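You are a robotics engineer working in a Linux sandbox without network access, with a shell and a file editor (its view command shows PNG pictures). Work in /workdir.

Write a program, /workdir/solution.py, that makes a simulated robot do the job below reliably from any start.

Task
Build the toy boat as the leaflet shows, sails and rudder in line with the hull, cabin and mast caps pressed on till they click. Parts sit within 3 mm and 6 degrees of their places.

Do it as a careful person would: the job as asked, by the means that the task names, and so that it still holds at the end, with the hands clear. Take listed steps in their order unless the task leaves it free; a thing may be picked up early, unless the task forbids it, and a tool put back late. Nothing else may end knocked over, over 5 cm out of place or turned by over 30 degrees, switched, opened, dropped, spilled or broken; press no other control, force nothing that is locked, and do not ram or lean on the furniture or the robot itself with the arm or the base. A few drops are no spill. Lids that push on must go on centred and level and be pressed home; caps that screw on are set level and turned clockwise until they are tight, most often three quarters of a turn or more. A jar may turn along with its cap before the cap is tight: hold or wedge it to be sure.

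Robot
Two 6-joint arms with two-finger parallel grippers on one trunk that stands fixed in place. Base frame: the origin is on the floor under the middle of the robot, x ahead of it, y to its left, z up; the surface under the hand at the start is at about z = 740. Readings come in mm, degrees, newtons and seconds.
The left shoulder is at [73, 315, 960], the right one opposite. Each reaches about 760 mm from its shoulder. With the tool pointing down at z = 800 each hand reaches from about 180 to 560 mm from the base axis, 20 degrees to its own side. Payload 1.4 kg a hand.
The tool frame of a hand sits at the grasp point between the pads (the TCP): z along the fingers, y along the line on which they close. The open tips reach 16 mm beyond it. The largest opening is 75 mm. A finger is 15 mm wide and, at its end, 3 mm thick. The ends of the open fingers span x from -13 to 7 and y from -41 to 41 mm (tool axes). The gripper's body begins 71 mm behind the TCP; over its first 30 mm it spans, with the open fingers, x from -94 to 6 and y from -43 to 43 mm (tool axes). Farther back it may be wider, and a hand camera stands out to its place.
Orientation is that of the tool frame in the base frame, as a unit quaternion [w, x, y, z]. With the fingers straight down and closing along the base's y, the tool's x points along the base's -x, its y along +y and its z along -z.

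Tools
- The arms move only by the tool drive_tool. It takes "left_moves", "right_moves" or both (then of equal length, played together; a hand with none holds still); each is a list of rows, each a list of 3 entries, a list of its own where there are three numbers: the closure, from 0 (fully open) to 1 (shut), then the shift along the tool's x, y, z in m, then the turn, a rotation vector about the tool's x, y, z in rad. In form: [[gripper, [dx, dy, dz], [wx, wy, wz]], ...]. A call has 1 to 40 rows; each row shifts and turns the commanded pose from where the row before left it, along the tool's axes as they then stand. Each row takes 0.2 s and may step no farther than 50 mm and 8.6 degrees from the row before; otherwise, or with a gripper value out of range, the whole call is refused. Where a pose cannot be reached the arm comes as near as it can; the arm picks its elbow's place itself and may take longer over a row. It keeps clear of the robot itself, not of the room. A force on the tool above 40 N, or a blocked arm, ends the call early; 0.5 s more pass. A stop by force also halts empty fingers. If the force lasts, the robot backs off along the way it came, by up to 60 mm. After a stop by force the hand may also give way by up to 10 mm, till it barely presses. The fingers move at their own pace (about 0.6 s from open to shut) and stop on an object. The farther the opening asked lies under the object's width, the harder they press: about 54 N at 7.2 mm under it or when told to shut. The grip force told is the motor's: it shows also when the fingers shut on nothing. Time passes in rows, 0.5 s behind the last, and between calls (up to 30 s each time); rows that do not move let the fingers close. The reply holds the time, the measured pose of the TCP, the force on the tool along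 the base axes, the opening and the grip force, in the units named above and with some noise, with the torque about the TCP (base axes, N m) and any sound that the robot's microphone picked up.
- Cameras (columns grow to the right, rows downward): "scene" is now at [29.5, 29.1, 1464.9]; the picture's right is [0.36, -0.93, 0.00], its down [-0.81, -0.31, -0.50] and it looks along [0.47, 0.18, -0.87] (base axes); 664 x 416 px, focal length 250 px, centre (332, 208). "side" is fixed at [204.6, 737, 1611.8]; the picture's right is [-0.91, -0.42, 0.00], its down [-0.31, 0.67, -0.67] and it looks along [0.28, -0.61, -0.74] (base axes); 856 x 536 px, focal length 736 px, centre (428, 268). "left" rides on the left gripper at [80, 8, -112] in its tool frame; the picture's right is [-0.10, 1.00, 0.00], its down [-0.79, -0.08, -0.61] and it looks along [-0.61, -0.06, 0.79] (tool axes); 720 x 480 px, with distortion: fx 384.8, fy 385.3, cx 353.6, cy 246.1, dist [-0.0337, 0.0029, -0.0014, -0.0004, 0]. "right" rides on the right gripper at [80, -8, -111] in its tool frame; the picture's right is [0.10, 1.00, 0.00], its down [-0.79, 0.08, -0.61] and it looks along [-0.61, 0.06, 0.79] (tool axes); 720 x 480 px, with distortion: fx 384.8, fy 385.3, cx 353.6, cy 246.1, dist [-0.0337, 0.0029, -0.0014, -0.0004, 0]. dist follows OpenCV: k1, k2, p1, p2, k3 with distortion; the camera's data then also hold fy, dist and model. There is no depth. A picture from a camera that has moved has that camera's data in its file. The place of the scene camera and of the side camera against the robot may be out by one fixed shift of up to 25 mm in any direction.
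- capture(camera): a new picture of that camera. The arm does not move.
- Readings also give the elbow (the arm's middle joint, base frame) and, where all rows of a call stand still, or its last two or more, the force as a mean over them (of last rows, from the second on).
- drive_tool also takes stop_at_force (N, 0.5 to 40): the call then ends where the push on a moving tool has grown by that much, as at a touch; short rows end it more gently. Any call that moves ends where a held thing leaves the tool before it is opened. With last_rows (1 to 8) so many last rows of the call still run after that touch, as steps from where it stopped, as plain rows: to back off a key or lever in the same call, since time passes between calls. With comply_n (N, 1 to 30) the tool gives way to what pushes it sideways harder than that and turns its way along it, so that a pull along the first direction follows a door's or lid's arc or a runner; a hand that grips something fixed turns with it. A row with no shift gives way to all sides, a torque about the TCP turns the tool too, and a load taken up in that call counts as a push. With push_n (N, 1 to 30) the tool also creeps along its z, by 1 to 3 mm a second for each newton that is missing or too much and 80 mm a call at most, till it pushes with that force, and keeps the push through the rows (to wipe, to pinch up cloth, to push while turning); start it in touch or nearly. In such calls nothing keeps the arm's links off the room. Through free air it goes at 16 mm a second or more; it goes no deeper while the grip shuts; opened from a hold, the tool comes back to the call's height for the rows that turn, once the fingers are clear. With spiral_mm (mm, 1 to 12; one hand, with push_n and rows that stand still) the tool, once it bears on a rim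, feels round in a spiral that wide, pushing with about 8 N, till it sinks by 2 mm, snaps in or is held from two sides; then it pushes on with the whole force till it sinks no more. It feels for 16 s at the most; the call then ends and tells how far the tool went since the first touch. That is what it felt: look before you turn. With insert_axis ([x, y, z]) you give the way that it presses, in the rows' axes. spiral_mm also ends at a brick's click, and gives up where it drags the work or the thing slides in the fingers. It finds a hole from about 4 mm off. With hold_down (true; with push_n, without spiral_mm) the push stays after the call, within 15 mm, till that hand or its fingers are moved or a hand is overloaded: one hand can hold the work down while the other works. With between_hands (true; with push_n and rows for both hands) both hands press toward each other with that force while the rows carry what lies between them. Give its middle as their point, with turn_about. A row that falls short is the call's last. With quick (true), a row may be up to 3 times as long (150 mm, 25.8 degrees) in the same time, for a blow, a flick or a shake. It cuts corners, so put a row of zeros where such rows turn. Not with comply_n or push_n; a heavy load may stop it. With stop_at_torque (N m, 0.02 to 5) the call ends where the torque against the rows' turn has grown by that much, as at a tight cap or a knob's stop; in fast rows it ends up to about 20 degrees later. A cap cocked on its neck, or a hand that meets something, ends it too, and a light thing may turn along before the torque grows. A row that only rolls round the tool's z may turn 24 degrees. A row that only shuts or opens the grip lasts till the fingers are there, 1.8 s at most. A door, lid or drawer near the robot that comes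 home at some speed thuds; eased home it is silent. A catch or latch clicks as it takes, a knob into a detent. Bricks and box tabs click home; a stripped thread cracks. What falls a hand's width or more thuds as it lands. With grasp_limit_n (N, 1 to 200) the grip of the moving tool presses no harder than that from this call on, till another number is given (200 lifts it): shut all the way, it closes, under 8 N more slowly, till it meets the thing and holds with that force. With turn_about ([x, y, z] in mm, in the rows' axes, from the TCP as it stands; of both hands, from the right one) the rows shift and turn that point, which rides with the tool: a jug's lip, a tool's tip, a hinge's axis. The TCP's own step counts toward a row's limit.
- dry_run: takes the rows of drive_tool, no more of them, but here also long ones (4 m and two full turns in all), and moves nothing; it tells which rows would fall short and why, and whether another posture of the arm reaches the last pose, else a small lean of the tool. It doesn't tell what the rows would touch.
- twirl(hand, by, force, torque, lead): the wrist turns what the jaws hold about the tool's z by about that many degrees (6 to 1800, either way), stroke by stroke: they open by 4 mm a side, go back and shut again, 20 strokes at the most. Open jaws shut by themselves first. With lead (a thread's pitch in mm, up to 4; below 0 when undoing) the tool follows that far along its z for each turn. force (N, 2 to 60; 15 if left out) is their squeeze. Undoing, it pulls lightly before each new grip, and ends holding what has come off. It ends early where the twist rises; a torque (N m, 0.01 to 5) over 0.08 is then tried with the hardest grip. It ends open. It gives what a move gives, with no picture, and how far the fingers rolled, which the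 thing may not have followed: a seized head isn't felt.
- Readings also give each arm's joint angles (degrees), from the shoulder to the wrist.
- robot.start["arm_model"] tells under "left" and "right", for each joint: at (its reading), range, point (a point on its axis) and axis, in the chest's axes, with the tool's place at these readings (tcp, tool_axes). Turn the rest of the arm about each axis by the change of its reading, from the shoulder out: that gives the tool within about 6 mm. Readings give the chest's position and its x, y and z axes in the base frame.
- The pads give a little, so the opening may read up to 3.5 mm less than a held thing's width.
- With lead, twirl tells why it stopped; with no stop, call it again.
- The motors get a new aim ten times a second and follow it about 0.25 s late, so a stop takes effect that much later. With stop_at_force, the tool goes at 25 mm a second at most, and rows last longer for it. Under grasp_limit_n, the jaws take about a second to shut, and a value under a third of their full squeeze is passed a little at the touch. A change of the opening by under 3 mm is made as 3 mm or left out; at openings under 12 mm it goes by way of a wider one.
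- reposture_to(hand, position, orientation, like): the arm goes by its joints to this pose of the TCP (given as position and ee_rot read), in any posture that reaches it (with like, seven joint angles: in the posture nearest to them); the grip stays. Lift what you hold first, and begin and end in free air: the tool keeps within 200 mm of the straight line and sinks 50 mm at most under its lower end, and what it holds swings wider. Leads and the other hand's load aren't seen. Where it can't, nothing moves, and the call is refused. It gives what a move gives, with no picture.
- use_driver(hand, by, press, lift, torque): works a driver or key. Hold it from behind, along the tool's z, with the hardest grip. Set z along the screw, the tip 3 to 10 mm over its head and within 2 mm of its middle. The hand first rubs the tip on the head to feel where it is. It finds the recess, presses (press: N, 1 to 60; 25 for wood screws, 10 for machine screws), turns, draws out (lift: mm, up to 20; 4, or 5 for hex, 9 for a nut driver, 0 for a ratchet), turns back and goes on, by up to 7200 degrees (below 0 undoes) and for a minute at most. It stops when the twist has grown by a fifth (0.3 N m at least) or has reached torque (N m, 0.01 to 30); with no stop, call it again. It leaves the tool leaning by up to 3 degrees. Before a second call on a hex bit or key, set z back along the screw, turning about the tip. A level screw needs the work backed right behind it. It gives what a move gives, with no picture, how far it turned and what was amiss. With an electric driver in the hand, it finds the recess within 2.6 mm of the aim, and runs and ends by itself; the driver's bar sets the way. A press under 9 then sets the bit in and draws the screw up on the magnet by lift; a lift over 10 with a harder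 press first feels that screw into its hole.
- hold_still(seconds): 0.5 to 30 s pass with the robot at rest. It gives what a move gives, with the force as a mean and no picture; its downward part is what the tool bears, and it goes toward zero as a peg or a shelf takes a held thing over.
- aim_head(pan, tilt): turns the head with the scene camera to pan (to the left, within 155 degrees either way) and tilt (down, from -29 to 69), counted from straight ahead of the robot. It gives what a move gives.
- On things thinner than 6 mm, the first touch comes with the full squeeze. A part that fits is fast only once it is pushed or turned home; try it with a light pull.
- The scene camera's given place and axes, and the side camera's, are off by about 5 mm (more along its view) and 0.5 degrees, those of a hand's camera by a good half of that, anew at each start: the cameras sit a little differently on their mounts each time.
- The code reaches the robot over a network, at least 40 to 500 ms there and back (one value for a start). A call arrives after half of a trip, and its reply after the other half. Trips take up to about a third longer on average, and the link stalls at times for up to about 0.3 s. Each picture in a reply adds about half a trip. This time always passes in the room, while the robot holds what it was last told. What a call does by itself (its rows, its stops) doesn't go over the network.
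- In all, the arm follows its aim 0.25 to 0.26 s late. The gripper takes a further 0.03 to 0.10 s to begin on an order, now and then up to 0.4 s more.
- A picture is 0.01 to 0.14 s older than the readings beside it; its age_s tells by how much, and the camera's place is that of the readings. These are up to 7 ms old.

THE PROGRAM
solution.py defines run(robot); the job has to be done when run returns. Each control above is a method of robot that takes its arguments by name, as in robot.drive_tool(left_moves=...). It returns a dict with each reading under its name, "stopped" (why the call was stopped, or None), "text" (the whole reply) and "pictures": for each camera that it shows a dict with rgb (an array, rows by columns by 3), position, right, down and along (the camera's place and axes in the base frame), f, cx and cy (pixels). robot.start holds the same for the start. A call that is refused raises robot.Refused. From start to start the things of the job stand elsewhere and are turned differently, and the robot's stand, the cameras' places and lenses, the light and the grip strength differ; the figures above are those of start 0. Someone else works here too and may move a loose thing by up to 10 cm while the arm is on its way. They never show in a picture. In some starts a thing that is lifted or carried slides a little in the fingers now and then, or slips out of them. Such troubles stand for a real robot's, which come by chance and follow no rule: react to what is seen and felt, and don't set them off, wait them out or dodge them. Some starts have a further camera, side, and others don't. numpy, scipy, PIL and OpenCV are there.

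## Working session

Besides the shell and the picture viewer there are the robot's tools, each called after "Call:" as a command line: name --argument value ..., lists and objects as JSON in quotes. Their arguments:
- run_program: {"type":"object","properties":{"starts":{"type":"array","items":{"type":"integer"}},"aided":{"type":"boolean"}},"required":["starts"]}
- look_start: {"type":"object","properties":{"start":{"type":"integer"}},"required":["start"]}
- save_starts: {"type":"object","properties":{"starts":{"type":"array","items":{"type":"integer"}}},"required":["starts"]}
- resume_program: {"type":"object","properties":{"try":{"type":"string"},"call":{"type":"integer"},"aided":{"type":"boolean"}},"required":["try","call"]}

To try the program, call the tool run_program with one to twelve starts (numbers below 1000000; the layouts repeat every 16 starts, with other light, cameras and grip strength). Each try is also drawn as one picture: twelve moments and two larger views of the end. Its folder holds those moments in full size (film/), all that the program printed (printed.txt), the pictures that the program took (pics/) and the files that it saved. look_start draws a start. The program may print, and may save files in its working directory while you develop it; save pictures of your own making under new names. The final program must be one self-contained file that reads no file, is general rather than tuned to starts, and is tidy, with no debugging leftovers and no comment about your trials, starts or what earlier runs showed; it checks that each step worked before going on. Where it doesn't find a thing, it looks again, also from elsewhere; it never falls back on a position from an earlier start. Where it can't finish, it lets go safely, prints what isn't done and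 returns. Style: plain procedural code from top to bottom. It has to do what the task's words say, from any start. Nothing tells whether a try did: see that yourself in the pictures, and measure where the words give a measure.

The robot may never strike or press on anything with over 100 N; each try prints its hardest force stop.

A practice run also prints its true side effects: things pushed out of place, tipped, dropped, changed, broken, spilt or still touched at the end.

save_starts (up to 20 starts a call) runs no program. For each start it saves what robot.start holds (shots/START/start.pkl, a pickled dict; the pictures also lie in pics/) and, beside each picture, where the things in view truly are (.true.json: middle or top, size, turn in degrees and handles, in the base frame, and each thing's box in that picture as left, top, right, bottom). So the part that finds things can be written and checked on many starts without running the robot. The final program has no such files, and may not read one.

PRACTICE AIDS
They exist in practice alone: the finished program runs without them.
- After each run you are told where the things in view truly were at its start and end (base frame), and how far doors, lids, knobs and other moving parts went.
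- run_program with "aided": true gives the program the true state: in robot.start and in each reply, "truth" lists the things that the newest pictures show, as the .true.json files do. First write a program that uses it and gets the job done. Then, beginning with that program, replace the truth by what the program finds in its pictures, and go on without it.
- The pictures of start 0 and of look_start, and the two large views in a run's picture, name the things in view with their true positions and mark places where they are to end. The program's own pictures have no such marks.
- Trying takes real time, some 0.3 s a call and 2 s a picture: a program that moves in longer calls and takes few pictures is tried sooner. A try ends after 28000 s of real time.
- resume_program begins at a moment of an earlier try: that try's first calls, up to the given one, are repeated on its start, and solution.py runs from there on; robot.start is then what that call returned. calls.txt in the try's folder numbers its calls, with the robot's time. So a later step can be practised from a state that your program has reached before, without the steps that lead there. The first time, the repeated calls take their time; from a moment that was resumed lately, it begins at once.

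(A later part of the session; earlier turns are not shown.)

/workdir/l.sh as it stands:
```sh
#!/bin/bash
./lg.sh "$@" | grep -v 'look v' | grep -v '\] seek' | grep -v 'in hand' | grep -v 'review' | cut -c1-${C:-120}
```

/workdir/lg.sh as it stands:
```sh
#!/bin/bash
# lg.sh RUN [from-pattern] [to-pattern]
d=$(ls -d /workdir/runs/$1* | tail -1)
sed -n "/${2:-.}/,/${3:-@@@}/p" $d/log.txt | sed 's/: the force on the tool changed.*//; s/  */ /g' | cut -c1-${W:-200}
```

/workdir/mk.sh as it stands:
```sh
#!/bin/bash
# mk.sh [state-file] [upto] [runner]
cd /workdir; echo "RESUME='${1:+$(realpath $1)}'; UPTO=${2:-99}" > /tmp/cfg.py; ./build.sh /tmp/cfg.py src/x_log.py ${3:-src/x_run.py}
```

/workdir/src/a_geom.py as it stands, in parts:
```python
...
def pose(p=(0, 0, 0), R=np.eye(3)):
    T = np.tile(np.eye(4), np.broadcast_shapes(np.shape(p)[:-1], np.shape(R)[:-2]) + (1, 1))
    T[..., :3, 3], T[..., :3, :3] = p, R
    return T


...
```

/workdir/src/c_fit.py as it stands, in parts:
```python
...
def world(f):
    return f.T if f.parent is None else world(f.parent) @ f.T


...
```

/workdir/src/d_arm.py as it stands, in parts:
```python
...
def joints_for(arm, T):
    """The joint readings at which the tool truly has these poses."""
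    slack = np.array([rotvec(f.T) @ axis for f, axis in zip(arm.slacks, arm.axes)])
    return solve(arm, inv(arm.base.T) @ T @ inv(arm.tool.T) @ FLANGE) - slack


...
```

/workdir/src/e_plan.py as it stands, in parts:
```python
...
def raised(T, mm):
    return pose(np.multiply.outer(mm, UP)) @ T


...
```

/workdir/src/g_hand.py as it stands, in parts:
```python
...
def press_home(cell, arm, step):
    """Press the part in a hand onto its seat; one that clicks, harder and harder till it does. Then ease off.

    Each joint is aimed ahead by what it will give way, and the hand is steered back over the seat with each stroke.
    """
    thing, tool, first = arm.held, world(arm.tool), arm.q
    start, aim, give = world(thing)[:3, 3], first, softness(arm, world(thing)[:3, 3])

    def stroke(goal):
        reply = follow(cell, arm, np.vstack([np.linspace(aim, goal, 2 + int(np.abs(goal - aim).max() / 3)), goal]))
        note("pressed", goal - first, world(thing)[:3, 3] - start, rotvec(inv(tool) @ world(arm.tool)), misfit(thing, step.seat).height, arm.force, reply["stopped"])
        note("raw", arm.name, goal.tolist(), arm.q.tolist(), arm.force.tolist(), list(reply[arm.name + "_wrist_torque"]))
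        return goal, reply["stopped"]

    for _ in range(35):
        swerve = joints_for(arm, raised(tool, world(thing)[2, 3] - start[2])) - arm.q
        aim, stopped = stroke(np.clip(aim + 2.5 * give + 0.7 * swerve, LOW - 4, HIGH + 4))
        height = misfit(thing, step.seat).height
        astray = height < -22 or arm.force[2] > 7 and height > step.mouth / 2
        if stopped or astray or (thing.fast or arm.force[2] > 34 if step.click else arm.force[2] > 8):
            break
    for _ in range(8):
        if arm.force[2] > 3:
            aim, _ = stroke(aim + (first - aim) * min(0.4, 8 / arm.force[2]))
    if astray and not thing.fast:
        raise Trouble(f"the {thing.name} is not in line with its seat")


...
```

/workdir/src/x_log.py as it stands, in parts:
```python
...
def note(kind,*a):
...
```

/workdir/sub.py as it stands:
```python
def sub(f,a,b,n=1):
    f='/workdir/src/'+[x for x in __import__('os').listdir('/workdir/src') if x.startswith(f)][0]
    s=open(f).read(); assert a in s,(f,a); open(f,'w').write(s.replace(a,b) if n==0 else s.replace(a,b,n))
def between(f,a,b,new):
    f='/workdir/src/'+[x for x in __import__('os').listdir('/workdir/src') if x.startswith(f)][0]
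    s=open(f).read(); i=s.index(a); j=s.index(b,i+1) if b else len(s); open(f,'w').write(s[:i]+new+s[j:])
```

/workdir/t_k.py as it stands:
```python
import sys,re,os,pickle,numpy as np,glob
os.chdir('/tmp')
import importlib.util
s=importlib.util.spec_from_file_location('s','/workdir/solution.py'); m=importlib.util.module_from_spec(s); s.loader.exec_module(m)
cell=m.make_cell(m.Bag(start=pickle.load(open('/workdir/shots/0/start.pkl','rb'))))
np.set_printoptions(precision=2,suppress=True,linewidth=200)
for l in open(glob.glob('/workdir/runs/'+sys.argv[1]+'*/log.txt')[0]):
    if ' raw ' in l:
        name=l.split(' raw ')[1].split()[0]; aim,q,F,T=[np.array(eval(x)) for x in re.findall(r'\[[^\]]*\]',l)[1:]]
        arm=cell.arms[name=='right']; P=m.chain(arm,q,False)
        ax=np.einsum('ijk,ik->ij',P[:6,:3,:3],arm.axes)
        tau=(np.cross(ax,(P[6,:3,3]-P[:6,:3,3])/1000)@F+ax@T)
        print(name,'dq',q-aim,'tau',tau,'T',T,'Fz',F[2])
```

Call:
resume_program --try "022_start26" --call 88 --aided true

```text
start 26: the program ran to its end; ended at 216 s after 62 calls; force stops 0; side effects: none; picture: runs/025_start26/film.png
truly, at the start (base frame, mm): boat hull middle [410.0, 215.0, 773.0], turned 28.0 degrees; ballast weight middle [610.0, 259.0, 756.0], turned 40.0 degrees; life ring middle [608.0, 53.0, 747.0], turned 141.0 degrees; rudder middle [545.0, 463.0, 769.0], turned 119.0 degrees; mast middle [400.0, 517.0, 827.0], turned -61.0 degrees; white sail middle [455.0, 522.0, 831.0], turned -61.0 degrees; mast middle [429.0, 465.0, 827.0], turned -61.0 degrees; red sail middle [499.0, 546.0, 831.0], turned -61.0 degrees; boat cabin middle [647.0, -60.0, 751.0], turned -38.0 degrees; mast cap middle [428.0, 42.0, 750.0], turned -128.0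 degrees; mast cap middle [446.0, -27.0, 750.0], turned 62.0 degrees; rigging block middle [464.0, 501.0, 777.0], turned -61.0 degrees
truly, at the end (base frame, mm): boat hull middle [307.0, 60.0, 773.0], turned -75.0 degrees; ballast weight middle [312.0, 41.0, 779.0], turned -18.0 degrees; life ring middle [608.0, 53.0, 747.0], turned 141.0 degrees; rudder middle [545.0, 463.0, 769.0], turned 119.0 degrees; mast middle [400.0, 517.0, 827.0], turned -61.0 degrees; white sail middle [455.0, 522.0, 831.0], turned -61.0 degrees; mast middle [429.0, 465.0, 827.0], turned -61.0 degrees; red sail middle [499.0, 546.0, 831.0], turned -61.0 degrees; boat cabin middle [312.0, 41.0, 791.0], turned 105.0 degrees; mast cap middle [428.0, 42.0, 750.0], turned -128.0 degrees; mast cap middle [446.0, -27.0, 750.0], turned 62.0 degrees; rigging block middle [464.0, 501.0, 777.0], turned -61.0 degrees
DONE 4 150
```

```bash
cd /workdir && C=170 ./l.sh 025 . 'state cabin'| grep -v raw | head -80; python t_k.py 025
```

```text
[88 0] plan cabin right 4.3 [ 78.9 -0. 161.8] -75.0 [ 0. 0. 11.]
[89 3] truth mast [429. 465. 827.] -61.0 0
[89 3] truth mast cap [446. -27. 750.] 62.0 0
[97 9] at grip cabin [ 2. -0.2 0.5 0.1 0. -0.1]
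[98 10] gripped 43.0 43
[104 25] off [1.6 1.6] 22.4 1.7 -0.9 False [0.8 0.3 0.2]
[108 30] off [-1.7 -2.3] 7.9 0.1 0.2 False [0.6 0.2 0.2]
[112 34] off [-0.3 0.4] 1.9 0.2 0.3 False [0.6 0.2 0.2]
[115 38] off [-1.1 0.8] -0.3 0.8 0.7 True [0.7 0.2 0.2]
[119 42] off [-1. -0.7] 5.5 0.4 0.3 False [0.6 0.2 0.2]
[123 47] off [-0.3 -0.9] 2.7 0.0 0.0 False [0.5 0.2 0.2]
[127 52] off [-0.4 -0.9] 3.8 0.0 -0.0 False [0.5 0.2 0.2]
[131 57] off [-0.8 -0. ] 4.6 0.1 -0.1 False [0.5 0.2 0.2]
[134 62] off [-1.2 0.1] -4.0 0.2 -0.1 False [0.5 0.2 0.2]
[135 63] pressed [0. 0.1 0.1 0.9 1. 0. ] [-0.8 -0.2 -0.4] [-0.2 -0. 0. ] 1.1 [ 1.7 -0.9 4.7] None
[136 64] pressed [-0. 0.2 0.3 1.5 2. 0.1] [-0.5 -0.7 -0.7] [-0. -0.2 -0. ] 0.8 [2.2 0.2 6.1] None
[137 66] pressed [0.1 0.4 0.2 2.5 3.1 0.2] [-0.6 -0.9 -1.5] [-0.5 0.4 0.5] 0.0 [ 0.6 -0.9 8.4] None
[138 67] pressed [0.1 0.4 0.8 2.2 4.1 0.4] [-0.5 -1. -2. ] [-0.3 0.1 0.3] -0.5 [ 0.9 -0.1 11.7] None
[139 68] pressed [0.2 0.5 1.1 2.5 5.2 0.5] [-0.9 -1.2 -2.3] [-0. 0.2 0.2] -0.8 [ 1.1 -0.4 11.7] None
[140 70] pressed [0.2 0.8 1. 3.3 6. 0.5] [-1.2 -1.3 -3.1] [-0.1 0.3 0.4] -1.6 [-1.6 -3.9 15.5] None
[141 71] pressed [0.1 1.1 1.1 3.8 6.8 0.4] [-1.6 -2. -3.9] [-0.1 0.4 0.6] -2.4 [-0.7 -2.5 18.8] None
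[142 72] says heard: snap
[142 72] pressed [0.1 1.4 1.1 4.2 7.6 0.2] [-2.3 -2.7 -5.2] [-0.3 0.6 0.8] -3.7 [-1.5 -5.5 23.6] None
[143 74] pressed [0.1 0.9 0.7 2.8 5. 0.1] [-1.6 -1. -3.6] [-0.3 0.4 0.5] -2.1 [-0.4 -6. 14.1] None
[144 75] pressed [0.1 0.5 0.4 1.7 3. 0.1] [-1. -0.5 -2.7] [-0.1 0.2 0.3] -1.2 [ 0.4 -3.8 7.6] None
[145 76] pressed [0. 0.3 0.3 1. 1.8 0. ] [-0.6 -0.8 -1.9] [-0. -0.1 0.3] -0.4 [-0.8 0. 2.8] None
[150 81] seen on cabin hull 220.0 0.91
[150 81] result cabin [-0.2 -0.2] 0.1 0.3 0.1 True
[150 81] == state cabin
[150 81] hull True [310.5 59.6 740.1] -74.8 0.1 [2.7 2.7 0.2 0.1 0.1 0.4]
[150 81] rigging block True [469. 500.7 740. ] -61.0 0.1 [3.6 3.2 0.2 0.1 0.1 0.4]
[150 81] ballast True [315.8 40.3 762. ] -59.9 0.2 [2.8 2.8 0.3 0.9 1.1 0.4]
[150 81] cabin True [315.5 40.3 780.1] -74.8 0.4 [2.8 2.7 0.3 0.3 0.3 0.5]
[150 81] life ring True [613.2 54.5 740. ] 0.2 0.0 [3.1 3.6 0.2 0.1 0.1 7.7]
[150 81] mast cap True [434.4 42.8 740. ] 0.2 0.0 [2.8 2.9 0.2 0.1 0.1 7.5]
[150 81] mast cap True [452.6 -26.9 740. ] 0.5 0.0 [2.8 3. 0.2 0.1 0.1 7.6]
[150 81] mast True [434.7 464.6 751.8] -61.0 0.1 [3.4 3.2 0.3 0.2 0.2 0.4]
[150 81] mast True [405.6 516.9 751.9] -61.0 0.3 [3.4 3.4 0.3 0.3 0.2 0.4]
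[150 81] red sail True [524.2 509. 778.2] -61.4 1.2 [3.8 3.2 0.3 0.4 0.3 0.9]
[150 81] white sail True [481.1 485. 778.1] -59.8 1.2 [3.6 3.2 0.3 0.3 0.2 0.6]
[150 81] rudder True [546.3 469.7 778.1] 117.1 0.8 [3.8 3.1 0.3 0.6 0.5 0.9]
[150 81] left [-9. 0.5 2.3 -0.1 -0.5 0.1] [-0.2 0.4 0.2 -3.5 -0.8 -1.2] [ 2.9 -1.2 0.1 0. -0. -0.3] [0.3 0.3 0.5 0.1 0.1 0.1]
[150 81] right [ 2.7 -2. 3.3 -0.1 -0.8 -0.2] [-0.4 0.8 0.6 -1. -1.8 -1.2] [ 0.9 -2. 3.5 -0.1 0. -0.1] [0.2 0.2 0.4 0.1 0.1 0.2]
right dq [ 0.02 -0.06 -0.15 -0.63 -1.09 -0.16] tau [-0.84 -1.88 -1.37 -0.43 -0.12  0.03] T [-0.02  0.08 -0.04] Fz 4.7
right dq [-0.08 -0.19  0.02 -1.83 -2.21 -0.17] tau [-0.68 -2.59 -2.13 -0.76 -0.27 -0.03] T [-0.04  0.08  0.01] Fz 6.1
right dq [-0.08 -0.03 -0.83 -1.26 -3.13 -0.4 ] tau [-0.47 -3.29 -2.06 -0.63 -0.57  0.01] T [ 0.06  0.01 -0.04] Fz 8.4
right dq [-0.15 -0.08 -0.99 -1.84 -4.17 -0.53] tau [-0.33 -4.64 -3.1  -0.98 -0.88  0.01] T [0.01 0.05 0.  ] Fz 11.7
right dq [-0.12 -0.37 -0.75 -2.9  -4.98 -0.4 ] tau [-0.44 -4.63 -3.09 -0.99 -0.91  0.  ] T [0.07 0.1  0.03] Fz 11.7
right dq [-0.06 -0.51 -0.83 -3.45 -5.73 -0.21] tau [-0.37 -5.47 -2.43 -0.48 -1.26  0.06] T [0.1  0.01 0.08] Fz 15.5
right dq [-0.07 -0.72 -0.76 -4.04 -6.51  0.01] tau [-0.4  -6.95 -3.79 -1.   -1.5   0.09] T [0.07 0.05 0.  ] Fz 18.8
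right dq [-0.05 -0.86 -0.85 -4.16 -7.24  0.13] tau [-0.81 -8.56 -4.13 -1.01 -1.82 -0.  ] T [ 0.23 -0.07  0.08] Fz 23.6
right dq [ 0.12 -0.48 -0.73 -2.69 -4.69  0.16] tau [-1.54 -5.17 -2.23 -0.6  -0.91  0.02] T [ 0.48 -0.1  -0.16] Fz 14.1
right dq [ 0.12 -0.26 -0.28 -1.98 -2.74  0.25] tau [-1.19 -2.88 -1.31 -0.42 -0.43 -0.03] T [ 0.36 -0.05 -0.09] Fz 7.6
right dq [-0.06 -0.12  0.06 -1.56 -1.9   0.23] tau [ 0.25 -0.96 -0.42 -0.06 -0.38  0.09] T [ 0.03  0.07 -0.02] Fz 2.8
```

```bash
cd /workdir && python - <<'E'
from sub import *
sub('g_','''        note("raw", arm.name, goal.tolist(), arm.q.tolist(), arm.force.tolist(), list(reply[arm.name + "_wrist_torque"]))
''','')
sub('g_','''        swerve = joints_for(arm, raised(tool, world(thing)[2, 3] - start[2])) - arm.q
''','''        swerve = joints_for(arm, pose(np.r_[0.3 * arm.force[:2], world(thing)[2, 3] - start[2]]) @ tool) - arm.q
''')
E
./mk.sh
```

```text
(no output)
```

Call:
run_program --starts '[22,24,25,28,30]' --aided true

```text
start 22: the program ran to its end; ended at 557 s after 284 calls; force stops 0; side effects: none; picture: runs/026_start22/film.png
truly, at the start (base frame, mm): boat hull middle [539.0, -35.0, 773.0], turned 70.0 degrees; ballast weight middle [364.0, 46.0, 756.0], turned 120.0 degrees; life ring middle [286.0, -319.0, 747.0], turned 16.0 degrees; rudder middle [420.0, 213.0, 769.0], turned 56.0 degrees; mast middle [403.0, 366.0, 827.0], turned -124.0 degrees; white sail middle [432.0, 320.0, 831.0], turned -124.0 degrees; mast middle [370.0, 317.0, 827.0], turned -124.0 degrees; red sail middle [473.0, 292.0, 831.0], turned -124.0 degrees; boat cabin middle [554.0, -362.0, 751.0], turned -59.0 degrees; mast cap middle [547.0, -230.0, 750.0], turned 90.0 degrees; mast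 cap middle [587.0, -248.0, 750.0], turned -75.0 degrees; rigging block middle [417.0, 302.0, 777.0], turned -124.0 degrees
truly, at the end (base frame, mm): boat hull middle [311.0, 24.0, 773.0], turned -76.0 degrees; ballast weight middle [316.0, 5.0, 779.0], turned 133.0 degrees; life ring middle [291.0, 104.0, 788.0], turned 31.0 degrees; rudder middle [275.0, 164.0, 771.0], turned -76.0 degrees; mast middle [357.0, 361.0, 841.0], turned -128.0 degrees; white sail middle [409.0, 327.0, 831.0], turned -113.0 degrees; mast middle [329.0, -48.0, 855.0], turned -136.0 degrees; red sail middle [448.0, 309.0, 831.0], turned -103.0 degrees; boat cabin middle [316.0, 5.0, 791.0], turned 104.0 degrees; mast cap middle [547.0, -230.0, 750.0], turned 90.0 degrees; mast cap middle [587.0, -248.0, 750.0], turned -75.0 degrees; rigging block middle [399.0, 307.0, 777.0], turned -114.0 degrees
TROUBLE 238 the rigging block is not where it was
TROUBLE 275 the mast is not where it was
TROUBLE 283 the mast is out of reach
TROUBLE 283 the mast is out of reach
TROUBLE 283 the mast is out of reach
TROUBLE 283 the mast is out of reach
TROUBLE 283 the mast is out of reach
TROUBLE 283 the mast is out of reach
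FAILED mast the mast is out of reach

start 24: the program ran to its end; ended at 1014 s after 532 calls; force stops 0; side effects: none; picture: runs/026_start24/film.png
truly, at the start (base frame, mm): boat hull middle [609.0, 38.0, 773.0], turned 100.0 degrees; ballast weight middle [488.0, 9.0, 756.0], turned -76.0 degrees; life ring middle [465.0, 207.0, 747.0], turned -139.0 degrees; rudder middle [593.0, 338.0, 769.0], turned 130.0 degrees; mast middle [441.0, 364.0, 827.0], turned -50.0 degrees; white sail middle [494.0, 379.0, 831.0], turned -50.0 degrees; mast middle [480.0, 318.0, 827.0], turned -50.0 degrees; red sail middle [532.0, 411.0, 831.0], turned -50.0 degrees; boat cabin middle [401.0, -224.0, 751.0], turned 29.0 degrees; mast cap middle [544.0, -323.0, 750.0], turned 79.0 degrees; mast cap middle [435.0, 64.0, 750.0], turned 177.0 degrees; rigging block middle [507.0, 360.0, 777.0], turned -50.0 degrees
truly, at the end (base frame, mm): boat hull middle [303.0, 34.0, 773.0], turned -106.0 degrees; ballast weight middle [297.0, 15.0, 779.0], turned -47.0 degrees; life ring middle [326.0, 112.0, 788.0], turned 133.0 degrees; rudder middle [343.0, 173.0, 771.0], turned -106.0 degrees; mast middle [314.0, 70.0, 855.0], turned -113.0 degrees; white sail middle [325.0, 110.0, 858.0], turned -106.0 degrees; mast middle [284.0, -36.0, 855.0], turned -144.0 degrees; red sail middle [294.0, 5.0, 858.0], turned -105.0 degrees; boat cabin middle [297.0, 15.0, 791.0], turned 74.0 degrees; mast cap middle [315.0, 73.0, 930.0], turned 142.0 degrees; mast cap middle [286.0, -33.0, 930.0], turned 131.0 degrees; rigging block middle [506.0, 359.0, 777.0], turned -50.0 degrees
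TROUBLE 230 the left arm has no free way
DONE 14 532

start 25: the program ran to its end; ended at 690 s after 450 calls; force stops 0; side effects: none; picture: runs/026_start25/film.png
truly, at the start (base frame, mm): boat hull middle [532.0, -50.0, 773.0], turned -91.0 degrees; ballast weight middle [416.0, 111.0, 756.0], turned -176.0 degrees; life ring middle [584.0, -238.0, 747.0], turned -174.0 degrees; rudder middle [404.0, 186.0, 769.0], turned 57.0 degrees; mast middle [384.0, 340.0, 827.0], turned -123.0 degrees; white sail middle [414.0, 294.0, 831.0], turned -123.0 degrees; mast middle [351.0, 289.0, 827.0], turned -123.0 degrees; red sail middle [456.0, 266.0, 831.0], turned -123.0 degrees; boat cabin middle [501.0, -297.0, 751.0], turned -170.0 degrees; mast cap middle [670.0, 18.0, 750.0], turned -179.0 degrees; mast cap middle [315.0, 50.0, 750.0], turned 161.0 degrees; rigging block middle [399.0, 276.0, 777.0], turned -123.0 degrees
truly, at the end (base frame, mm): boat hull middle [314.0, -7.0, 773.0], turned -75.0 degrees; ballast weight middle [320.0, -27.0, 779.0], turned 172.0 degrees; life ring middle [294.0, 72.0, 788.0], turned -23.0 degrees; rudder middle [278.0, 133.0, 771.0], turned -74.0 degrees; mast middle [306.0, 29.0, 855.0], turned -115.0 degrees; white sail middle [296.0, 70.0, 858.0], turned -76.0 degrees; mast middle [333.0, -78.0, 855.0], turned 136.0 degrees; red sail middle [323.0, -37.0, 858.0], turned -77.0 degrees; boat cabin middle [320.0, -27.0, 791.0], turned -75.0 degrees; mast cap middle [306.0, 32.0, 930.0], turned -178.0 degrees; mast cap middle [332.0, -75.0, 930.0], turned 118.0 degrees; rigging block middle [382.0, 279.0, 777.0], turned -113.0 degrees
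TROUBLE 207 the rigging block is not where it was
DONE 14 450

start 28: the program ran to its end; ended at 689 s after 468 calls; force stops 0; side effects: none; picture: runs/026_start28/film.png
truly, at the start (base frame, mm): boat hull middle [554.0, 78.0, 773.0], turned 92.0 degrees; ballast weight middle [410.0, -69.0, 756.0], turned 2.0 degrees; life ring middle [400.0, 87.0, 747.0], turned -67.0 degrees; rudder middle [478.0, 321.0, 769.0], turned 72.0 degrees; mast middle [420.0, 464.0, 827.0], turned -108.0 degrees; white sail middle [461.0, 427.0, 831.0], turned -108.0 degrees; mast middle [402.0, 407.0, 827.0], turned -108.0 degrees; red sail middle [508.0, 412.0, 831.0], turned -108.0 degrees; boat cabin middle [614.0, -275.0, 751.0], turned 131.0 degrees; mast cap middle [449.0, -169.0, 750.0], turned -116.0 degrees; mast cap middle [467.0, 10.0, 750.0], turned 167.0 degrees; rigging block middle [451.0, 406.0, 777.0], turned -108.0 degrees
truly, at the end (base frame, mm): boat hull middle [336.0, 19.0, 773.0], turned -120.0 degrees; ballast weight middle [327.0, 2.0, 779.0], turned 14.0 degrees; life ring middle [377.0, 89.0, 788.0], turned -27.0 degrees; rudder middle [409.0, 144.0, 771.0], turned -120.0 degrees; mast middle [354.0, 52.0, 855.0], turned -173.0 degrees; white sail middle [374.0, 88.0, 858.0], turned -119.0 degrees; mast middle [300.0, -44.0, 855.0], turned -158.0 degrees; red sail middle [322.0, -9.0, 858.0], turned -121.0 degrees; boat cabin middle [325.0, 1.0, 791.0], turned -120.0 degrees; mast cap middle [449.0, -169.0, 750.0], turned -116.0 degrees; mast cap middle [303.0, -42.0, 930.0], turned 121.0 degrees; rigging block middle [451.0, 407.0, 777.0], turned -108.0 degrees
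TROUBLE 467 the mast cap has been moved
TROUBLE 467 the mast cap is out of reach
TROUBLE 467 the mast cap is out of reach
TROUBLE 467 the mast cap is out of reach
TROUBLE 467 the mast cap is out of reach
TROUBLE 467 the mast cap is out of reach
TROUBLE 467 the mast cap is out of reach
FAILED cap the mast cap is out of reach

start 30: the program ran to its end; ended at 745 s after 499 calls; force stops 0; side effects: none; picture: runs/026_start30/film.png
truly, at the start (base frame, mm): boat hull middle [531.0, 83.0, 773.0], turned -177.0 degrees; ballast weight middle [312.0, -247.0, 756.0], turned 102.0 degrees; life ring middle [645.0, -45.0, 747.0], turned -90.0 degrees; rudder middle [444.0, 225.0, 769.0], turned 71.0 degrees; mast middle [387.0, 369.0, 827.0], turned -109.0 degrees; white sail middle [428.0, 331.0, 831.0], turned -109.0 degrees; mast middle [368.0, 312.0, 827.0], turned -109.0 degrees; red sail middle [475.0, 315.0, 831.0], turned -109.0 degrees; boat cabin middle [569.0, -193.0, 751.0], turned 97.0 degrees; mast cap middle [565.0, -284.0, 750.0], turned -19.0 degrees; mast cap middle [507.0, -414.0, 750.0], turned -151.0 degrees; rigging block middle [418.0, 311.0, 777.0], turned -109.0 degrees
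truly, at the end (base frame, mm): boat hull middle [329.0, 2.0, 773.0], turned -120.0 degrees; ballast weight middle [320.0, -15.0, 779.0], turned 53.0 degrees; life ring middle [371.0, 74.0, 788.0], turned -59.0 degrees; rudder middle [403.0, 127.0, 771.0], turned -120.0 degrees; mast middle [347.0, 35.0, 855.0], turned 157.0 degrees; white sail middle [367.0, 72.0, 858.0], turned -119.0 degrees; mast middle [292.0, -61.0, 855.0], turned 132.0 degrees; red sail middle [314.0, -25.0, 858.0], turned -120.0 degrees; boat cabin middle [319.0, -15.0, 791.0], turned 59.0 degrees; mast cap middle [294.0, -58.0, 930.0], turned 1.0 degrees; mast cap middle [507.0, -414.0, 750.0], turned -151.0 degrees; rigging block middle [418.0, 311.0, 777.0], turned -109.0 degrees
TROUBLE 401 the mast cap has been moved
TROUBLE 497 the mast cap is out of reach
TROUBLE 497 the mast cap is out of reach
TROUBLE 497 the mast cap is out of reach
TROUBLE 497 the mast cap is out of reach
TROUBLE 497 the mast cap is out of reach
TROUBLE 497 the mast cap is out of reach
TROUBLE 497 the mast cap is out of reach
FAILED cap the mast cap is out of reach
```

```bash
cd /workdir; W=260 ./lg.sh 026_start22 'state ring' 'FAILED' | grep -v 'in hand' | cut -c1-230 | head -120
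```

```text
[235 420] == state ring
[235 420] plan mast left 0.7 [ 0. -28. 0.] -45.1 [ 0. 0. 105.]
[238 425] look v067 rigging_block 18/0.17 mast 56/0.43 mast 3/0.03 red_sail 73/0.70 white_sail 58/0.49
[238 428] TROUBLE the rigging block is not where it was
[238 428] == state trouble
[240 436] seek rigging block 0.57 373 0.80 [395.8 304.4 740. ] -113
[240 437] plan mast left 0.7 [ 0. -20. 0.] -45.1 [ 0. 0. 105.]
[242 441] look v068 rigging_block 123/1.00 mast 106/0.92 mast 10/0.08 red_sail 45/0.83 white_sail 114/0.96
[244 443] look v069 rigging_block 133/1.00 mast 117/0.87 mast 9/0.06 red_sail 36/0.78 white_sail 51/0.64
[246 446] at grip mast [-1. -0.5 0.1 0.1 -0.3 0.4]
[247 447] gripped 9.0 9.7
[249 451] look v070 mast 128/0.84
[253 464] look v071 mast 136/0.82 hull 136/0.99 || mast 70/0.85 hull 159/0.87 cabin 61/0.95 life_ring 13/1.00 rudder 15/1.00
[253 464] off [ 0.3 -0.9] 23.4 0.3 0.0 False [0.5 0.3 0.7]
[257 470] look v072 mast 131/0.81 hull 142/0.96 cabin 17/1.00 || mast 59/0.91 hull 154/0.85 cabin 58/0.97 life_ring 13/1.00 rudder 15/1.00
[257 470] off [-2.2 0.4] 5.2 0.5 0.0 False [0.4 0.2 0.7]
[261 476] look v073 mast 131/0.78 hull 149/0.97 cabin 13/0.93 || mast 67/0.80 hull 159/0.88 cabin 56/0.93 life_ring 13/1.00 rudder 15/1.00
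[261 476] off [-0.3 0.2] 3.7 0.2 0.0 False [0.4 0.2 0.6]
[264 482] look v074 mast 121/0.79 hull 151/0.97 cabin 26/1.00 || mast 64/0.83 hull 154/0.89 cabin 52/0.87 life_ring 13/1.00 rudder 15/1.00
[264 482] off [-0.4 0.3] -5.0 0.2 0.0 False [0.4 0.2 0.6]
[268 491] look v075 mast 97/0.76 hull 174/0.98 cabin 54/0.98 || mast 51/0.88 hull 146/0.84 cabin 53/0.90 life_ring 13/0.93 rudder 15/1.00
[268 491] off [0.6 0. ] -26.9 0.5 0.0 False [0.5 0.2 0.6]
[272 497] look v076 hull 95/0.95 mast 108/0.91 || hull 152/0.85 cabin 56/0.95 life_ring 13/0.93 mast 93/0.88 rudder 16/1.00
[272 497] seen on mast hull 201.0 0.89
[272 497] result mast [-0.3 0. ] -0.5 0.4 0.0 False
[272 497] == state mast
[272 497] plan mast left 0.6 [ 0. -20. 0.] -30.1 [ 0. 0. 105.]
[275 504] look v077 rigging_block 145/0.97 mast 7/0.06 red_sail 57/0.83 white_sail 104/0.98
[275 504] TROUBLE the mast is not where it was
[275 504] == state trouble
[277 507] look v078 rigging_block 62/0.90 mast 60/0.60 red_sail 90/0.93 white_sail 118/0.98
[277 507] seen on mast rigging block 60.0 0.60
[279 509] look v079 rigging_block 22/0.88 mast 7/0.07 red_sail 150/0.99 white_sail 133/0.99
[279 509] seen on mast rigging block 7.0 0.07
[281 519] look v080 rigging_block 106/1.00 mast 5/0.05 red_sail 73/0.86 white_sail 82/0.95
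[281 519] seen on mast rigging block 5.0 0.05
[283 523] seek mast 0.29 46 0.81 [358.4 393.2 744.9] -114
[283 523] seek mast 0.28 1 1.00 [312.7 268.6 744.9] 70
[283 523] TROUBLE the mast is out of reach
[283 523] == state trouble
[283 523] TROUBLE the mast is out of reach
[283 523] == state trouble
[283 524] TROUBLE the mast is out of reach
[283 524] == state trouble
[283 524] TROUBLE the mast is out of reach
[283 524] == state trouble
[283 524] TROUBLE the mast is out of reach
[283 524] == state trouble
[283 524] TROUBLE the mast is out of reach
[283 524] == state trouble
[283 524] FAILED mast the mast is out of reach
```

```bash
cd /workdir && W=260 ./lg.sh 026_start28 'state cap' | grep -v 'in hand' | cut -c1-230 | head -50;  W=260 ./lg.sh 026_start30 '^.39[0-9] ' | grep -v 'in hand' | grep -v 'pressed' | cut -c1-200 | head -90
```

```text
[464 765] == state cap
[464 765] plan mast cap right 10.7 [ 0. -90. 0.] 104.5 [ 0. 0. 12.5]
[467 770] look v132 mast_cap 28/0.56
[467 771] seek mast cap 0.65 38 0.81 [ 441. -172.2 759.8] -14
[467 771] TROUBLE the mast cap has been moved
[467 771] == state trouble
[467 771] TROUBLE the mast cap is out of reach
[467 771] == state trouble
[467 771] TROUBLE the mast cap is out of reach
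[467 771] == state trouble
[467 771] TROUBLE the mast cap is out of reach
[467 771] == state trouble
[467 771] TROUBLE the mast cap is out of reach
[467 771] == state trouble
[467 771] TROUBLE the mast cap is out of reach
[467 771] == state trouble
[467 771] TROUBLE the mast cap is out of reach
[467 771] == state trouble
[467 771] FAILED cap the mast cap is out of reach
[468 774] hull True [330.2 18.2 739.9] -120.5 0.2 [2.2 2.2 0.2 0.1 0.1 0.4]
[468 774] rigging block True [450. 406.5 740.1] -108.4 0.0 [2.3 2.9 0.2 0.1 0.1 0.4]
[468 774] ballast True [321. 1. 761.9] 44.4 0.5 [2.3 2.3 0.5 1. 1.1 0.4]
[468 774] cabin True [320.1 1.1 780.3] -120.7 0.4 [2.2 2.2 0.2 0.1 0.1 0.4]
[468 774] life ring True [372.2 88.9 779.7] -75.7 1.0 [2.2 2.2 0.2 0.5 0.5 0.4]
[468 774] mast cap True [298. -41.7 920.2] 29.2 3.1 [2.3 2.2 0.5 0.4 0.5 0.4]
[468 774] mast cap True [ 441. -172.2 759.8] -14.1 179.6 [2.9 2.4 1.2 1.5 1.9 7.2]
[468 774] mast True [292. -46.2 779.3] -60.4 3.1 [2.3 2.3 0.3 0.2 0.2 0.4]
[468 774] mast True [347.7 48.5 779.5] -45.6 2.7 [2.2 2.2 0.3 0.2 0.2 0.4]
[468 774] red sail True [293.5 -44.8 806.4] -121.0 3.2 [2.2 2.3 0.3 0.2 0.2 0.4]
[468 774] white sail True [347.6 49.3 806.8] -118.7 3.1 [2.2 2.2 0.3 0.2 0.2 0.5]
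[468 774] rudder True [400.2 136.4 780.3] -120.9 2.4 [2.2 2.3 0.3 0.5 0.3 0.9]
[468 774] left [ 2.2 -0.4 0.2 0.2 -0.4 -0.4] [ 0.7 0.1 0.5 0.4 2.4 -0.2] [ 1. 0.3 4.1 -0.2 0. -0.3] [1.8 2. 1.1 0.2 0.2 0.3]
[468 774] right [-5.1 0.3 1.7 -0.5 -0.4 -0.1] [-0.2 0.4 0.3 -0.2 0.2 1.4] [ 2.4 -0.2 -1.9 0.3 0.1 -0.2] [1.8 2. 1.5 0.2 0.3 0.3]
[391 706] at grip white sail [-0.2 -0.8 -0.2 -0.1 -0.3 -0.2]
[392 707] gripped 14.4 16.2
[393 708] look v113 white_sail 139/0.82 hull 92/0.94 cabin 97/0.96 mast 13/0.93 mast 19/0.54 red_sail 134/0.82
[393 708] turn 17.8
[395 716] look v114 white_sail 145/0.83 hull 82/0.98 cabin 48/0.84 mast 23/0.64 red_sail 73/0.95
[395 716] turn 0.7
[398 721] look v115 hull 61/0.98 cabin 20/0.87 mast 27/0.84 red_sail 104/0.96 white_sail 86/0.82
[398 721] seen on white sail mast 86.0 0.82
[398 721] result white sail [-0.9 -0.7] 1.1 3.2 0.8 False
[398 721] == state sail
[398 721] plan mast cap right 1.1 [ 0. -28. 0.] 30.2 [ 0. 0. 12.5]
[400 728] truth mast cap [ 526. -324. 750.] -15.0 0
[401 729] look v116 mast_cap 0/0.00
[401 729] seek mast cap 0.62 40 1.00 [ 526. -328.2 740. ] 2
[401 729] seek mast cap 0.62 25 0.57 [ 520.1 -337.3 749. ] 44
[401 729] seek mast cap 0.58 26 0.59 [ 521.9 -318.9 749.1] -58
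[401 729] TROUBLE the mast cap has been moved
[401 729] == state trouble
[401 730] plan mast cap right 1.0 [ 0. -28. 0.] 30.2 [ 0. 0. 12.5]
[403 732] look v117 mast_cap 60/0.98
[406 734] look v118 mast_cap 51/0.81
[408 735] at grip mast cap [-0. 0.3 0.1 -0.2 0.1 -0.2]
[409 736] gripped 16.6 18
[412 740] look v119 mast_cap 43/1.00
[416 753] look v120 mast_cap 31/0.66 hull 104/0.96 cabin 23/0.96 life_ring 20/1.00 mast 12/0.41 mast 16/0.84 red_sail 143/0.95 white_sail 119/0.97 rudder 17/0.89 || mast_cap 16/1.00 hull 15/1.00 mast 
[416 753] off [-5.5 -1.9] 24.4 0.7 0.0 False [0.7 0.4 0.5]
[420 760] look v121 mast_cap 26/0.59 hull 111/0.97 cabin 25/0.71 life_ring 23/1.00 mast 11/0.42 mast 7/0.50 red_sail 166/0.96 white_sail 120/0.94 rudder 18/0.86 || mast_cap 14/0.93 hull 15/1.00 mast 1
[420 760] off [-1. -3.9] 6.1 0.9 0.0 False [0.6 0.3 0.4]
[424 766] look v122 mast_cap 27/0.56 hull 113/0.97 cabin 25/0.66 life_ring 18/0.82 mast 12/0.48 mast 5/0.83 red_sail 166/0.94 white_sail 117/0.93 rudder 19/0.86 || mast_cap 13/0.93 hull 14/1.00 mast 1
[424 766] off [-0.3 -1.2] 4.1 0.5 0.0 False [0.5 0.3 0.4]
[428 770] look v123 mast_cap 29/0.59 hull 110/0.96 cabin 28/0.69 life_ring 22/0.96 mast 11/0.42 mast 3/0.75 red_sail 163/0.96 white_sail 122/0.95 rudder 20/0.87 || mast_cap 14/1.00 hull 16/1.00 mast 1
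[428 770] off [0.8 1.1] 4.9 0.4 0.0 False [0.5 0.3 0.4]
[432 775] look v124 mast_cap 23/0.51 hull 111/0.95 cabin 28/0.66 life_ring 22/1.00 mast 10/0.42 mast 1/0.50 red_sail 162/0.96 white_sail 119/0.96 rudder 19/0.86 || mast_cap 16/1.00 hull 14/1.00 mast 1
[432 775] off [0.1 1.4] 3.6 0.3 0.0 False [0.5 0.3 0.4]
[436 780] look v125 mast_cap 26/0.57 hull 113/0.96 cabin 27/0.66 life_ring 21/1.00 mast 11/0.46 mast 1/0.50 red_sail 159/0.94 white_sail 117/0.95 rudder 18/0.86 || mast_cap 14/0.93 hull 15/1.00 mast 1
[436 780] off [-0.4 1. ] 3.6 0.3 0.0 False [0.5 0.3 0.4]
[437 784] truth mast [295. -58. 855.] 130.0 5
[439 786] look v126 mast_cap 25/0.56 hull 106/0.95 cabin 24/0.86 life_ring 21/0.91 mast 13/0.62 mast 3/0.60 red_sail 134/0.75 white_sail 118/0.90 rudder 20/0.95 || mast_cap 16/1.00 hull 14/1.00 mast 6
[439 786] off [1.2 1.4] -0.5 1.9 0.0 True [0.6 0.3 0.4]
[443 793] look v127 mast_cap 28/0.61 hull 114/0.95 cabin 29/0.73 life_ring 24/1.00 mast 4/0.14 mast 4/0.80 red_sail 142/0.80 white_sail 118/0.94 rudder 17/0.85 || mast_cap 15/0.94 hull 15/1.00 mast 8/
[443 793] off [2.7 0.5] 2.8 0.3 0.0 False [0.5 0.3 0.4]
[447 799] look v128 mast_cap 26/0.57 hull 115/0.97 cabin 30/0.69 life_ring 23/1.00 mast 9/0.32 mast 3/0.75 red_sail 151/0.86 white_sail 116/0.91 rudder 20/0.91 || mast_cap 13/0.93 hull 14/1.00 mast 13
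[447 799] off [1.6 0. ] 4.5 0.3 0.0 False [0.5 0.3 0.4]
[451 805] look v129 mast_cap 27/0.59 hull 114/0.97 cabin 28/0.67 life_ring 21/0.95 mast 16/0.67 mast 4/0.80 red_sail 157/0.92 white_sail 122/0.94 rudder 17/0.77 || mast_cap 15/1.00 hull 14/1.00 mast 1
[451 805] off [-0.4 0.9] 4.5 0.4 0.0 False [0.5 0.3 0.4]
[455 810] look v130 mast_cap 28/0.61 hull 111/0.96 cabin 27/0.61 life_ring 21/1.00 mast 11/0.48 mast 2/0.67 red_sail 164/0.96 white_sail 120/0.94 rudder 19/0.86 || mast_cap 14/1.00 hull 15/1.00 mast 1
[455 810] off [-0.5 1.1] 4.0 0.1 0.0 False [0.5 0.3 0.4]
[459 816] look v131 mast_cap 29/0.63 hull 109/0.94 cabin 29/0.62 life_ring 20/0.95 mast 9/0.41 mast 2/0.67 red_sail 161/0.94 white_sail 119/0.94 rudder 17/0.77 || mast_cap 14/1.00 hull 14/1.00 mast 13
[459 816] off [-0.9 0.7] 4.0 0.1 0.0 False [0.5 0.3 0.4]
[462 821] look v132 mast_cap 27/0.60 hull 106/0.95 cabin 24/0.80 life_ring 19/0.90 mast 7/0.37 mast 6/0.86 red_sail 179/0.95 white_sail 123/0.94 rudder 19/0.95 || mast_cap 14/0.93 hull 14/1.00 mast 8/
[462 821] off [-0.2 1.1] -0.3 2.0 0.0 True [0.6 0.3 0.4]
[466 828] look v133 mast_cap 26/0.59 hull 115/0.96 cabin 31/0.68 life_ring 21/0.95 mast 2/0.07 mast 6/0.86 red_sail 169/0.93 white_sail 123/0.96 rudder 17/0.77 || mast_cap 15/1.00 hull 14/1.00 mast 9/
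[466 828] off [1.9 0.6] 2.3 0.4 0.0 False [0.5 0.3 0.4]
[470 834] look v134 mast_cap 28/0.62 hull 113/0.96 cabin 30/0.66 life_ring 21/0.95 mast 9/0.33 mast 7/0.88 red_sail 166/0.95 white_sail 122/0.95 rudder 20/0.91 || mast_cap 14/1.00 hull 13/1.00 mast 13
[470 834] off [ 1.4 -0. ] 4.8 0.3 0.0 False [0.5 0.3 0.4]
[474 841] look v135 mast_cap 26/0.58 hull 114/0.97 cabin 28/0.64 life_ring 20/0.95 mast 13/0.48 mast 5/0.83 red_sail 167/0.94 white_sail 118/0.93 rudder 20/0.91 || mast_cap 13/1.00 hull 13/1.00 mast 1
[474 841] off [0.6 0.1] 3.8 0.3 0.0 False [0.5 0.3 0.4]
[477 847] look v136 mast_cap 26/0.62 hull 116/0.97 cabin 33/0.65 life_ring 22/0.96 mast 5/0.36 mast 0/0.00 red_sail 160/0.95 white_sail 118/0.91 rudder 18/0.82 || mast_cap 15/1.00 hull 13/1.00 mast 11
[477 847] off [0.3 0.2] -3.6 0.4 0.0 False [0.5 0.3 0.4]
[481 855] look v137 mast_cap 29/0.63 hull 115/0.99 cabin 28/0.57 life_ring 24/1.00 mast 2/0.67 red_sail 161/0.94 white_sail 120/0.89 rudder 19/0.90 || mast_cap 13/0.87 hull 13/1.00 mast 3/1.00 mast 19
[481 855] off [-0. -0.3] -8.8 1.5 0.0 False [0.5 0.3 0.4]
[486 865] says heard: snap
[497 884] look v138 hull 97/0.93 cabin 15/1.00 life_ring 20/1.00 mast_cap 43/0.90 mast 16/0.80 red_sail 121/0.95 white_sail 106/0.91 rudder 19/0.95 || hull 13/1.00 mast_cap 30/1.00 mast 2/1.00 mast 16
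[497 884] seen on mast cap mast 73.0 0.94
[497 884] result mast cap [-5. -1.3] 0.3 1.8 0.0 True
[497 884] == state cap
[497 884] TROUBLE the mast cap is out of reach
[497 884] == state trouble
[497 884] TROUBLE the mast cap is out of reach
[497 884] == state trouble
[497 884] TROUBLE the mast cap is out of reach
[497 884] == state trouble
[497 884] TROUBLE the mast cap is out of reach
[497 884] == state trouble
[497 884] TROUBLE the mast cap is out of reach
[497 884] == state trouble
[497 884] TROUBLE the mast cap is out of reach
[497 884] == state trouble
[497 884] TROUBLE the mast cap is out of reach
[497 884] == state trouble
[497 884] FAILED cap the mast cap is out of reach
[499 891] hull True [329.6 0.6 739.9] -120.0 0.1 [2.7 2.7 0.2 0.1 0.1 0.4]
[499 891] rigging block True [416.4 310.1 740. ] -108.5 0.0 [2.8 3.5 0.2 0.1 0.1 0.4]
[499 891] ballast True [320. -16.4 761.7] 45.1 0.3 [2.8 2.8 0.4 1. 1.1 0.4]
[499 891] cabin True [319.6 -16.7 780.3] 59.7 0.3 [2.7 2.7 0.2 0.1 0.1 0.4]
[499 891] life ring True [371.1 72.3 779.8] 60.2 0.4 [2.7 2.8 0.2 0.4 0.5 0.4]
[499 891] mast cap True [293.9 -59.3 920.7] 29.8 1.9 [2.7 2.7 0.4 0.5 0.5 0.4]
[499 891] mast cap True [ 562.1 -282.8 760. ] 92.7 179.9 [4.5 3.6 1.2 2. 2.1 7.9]
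[499 891] mast True [292.4 -63.6 779.6] -75.1 1.9 [2.8 2.8 0.3 0.2 0.2 0.4]
[499 891] mast True [347. 30.5 779.5] -45.1 2.4 [2.8 2.7 0.3 0.2 0.2 0.4]
```

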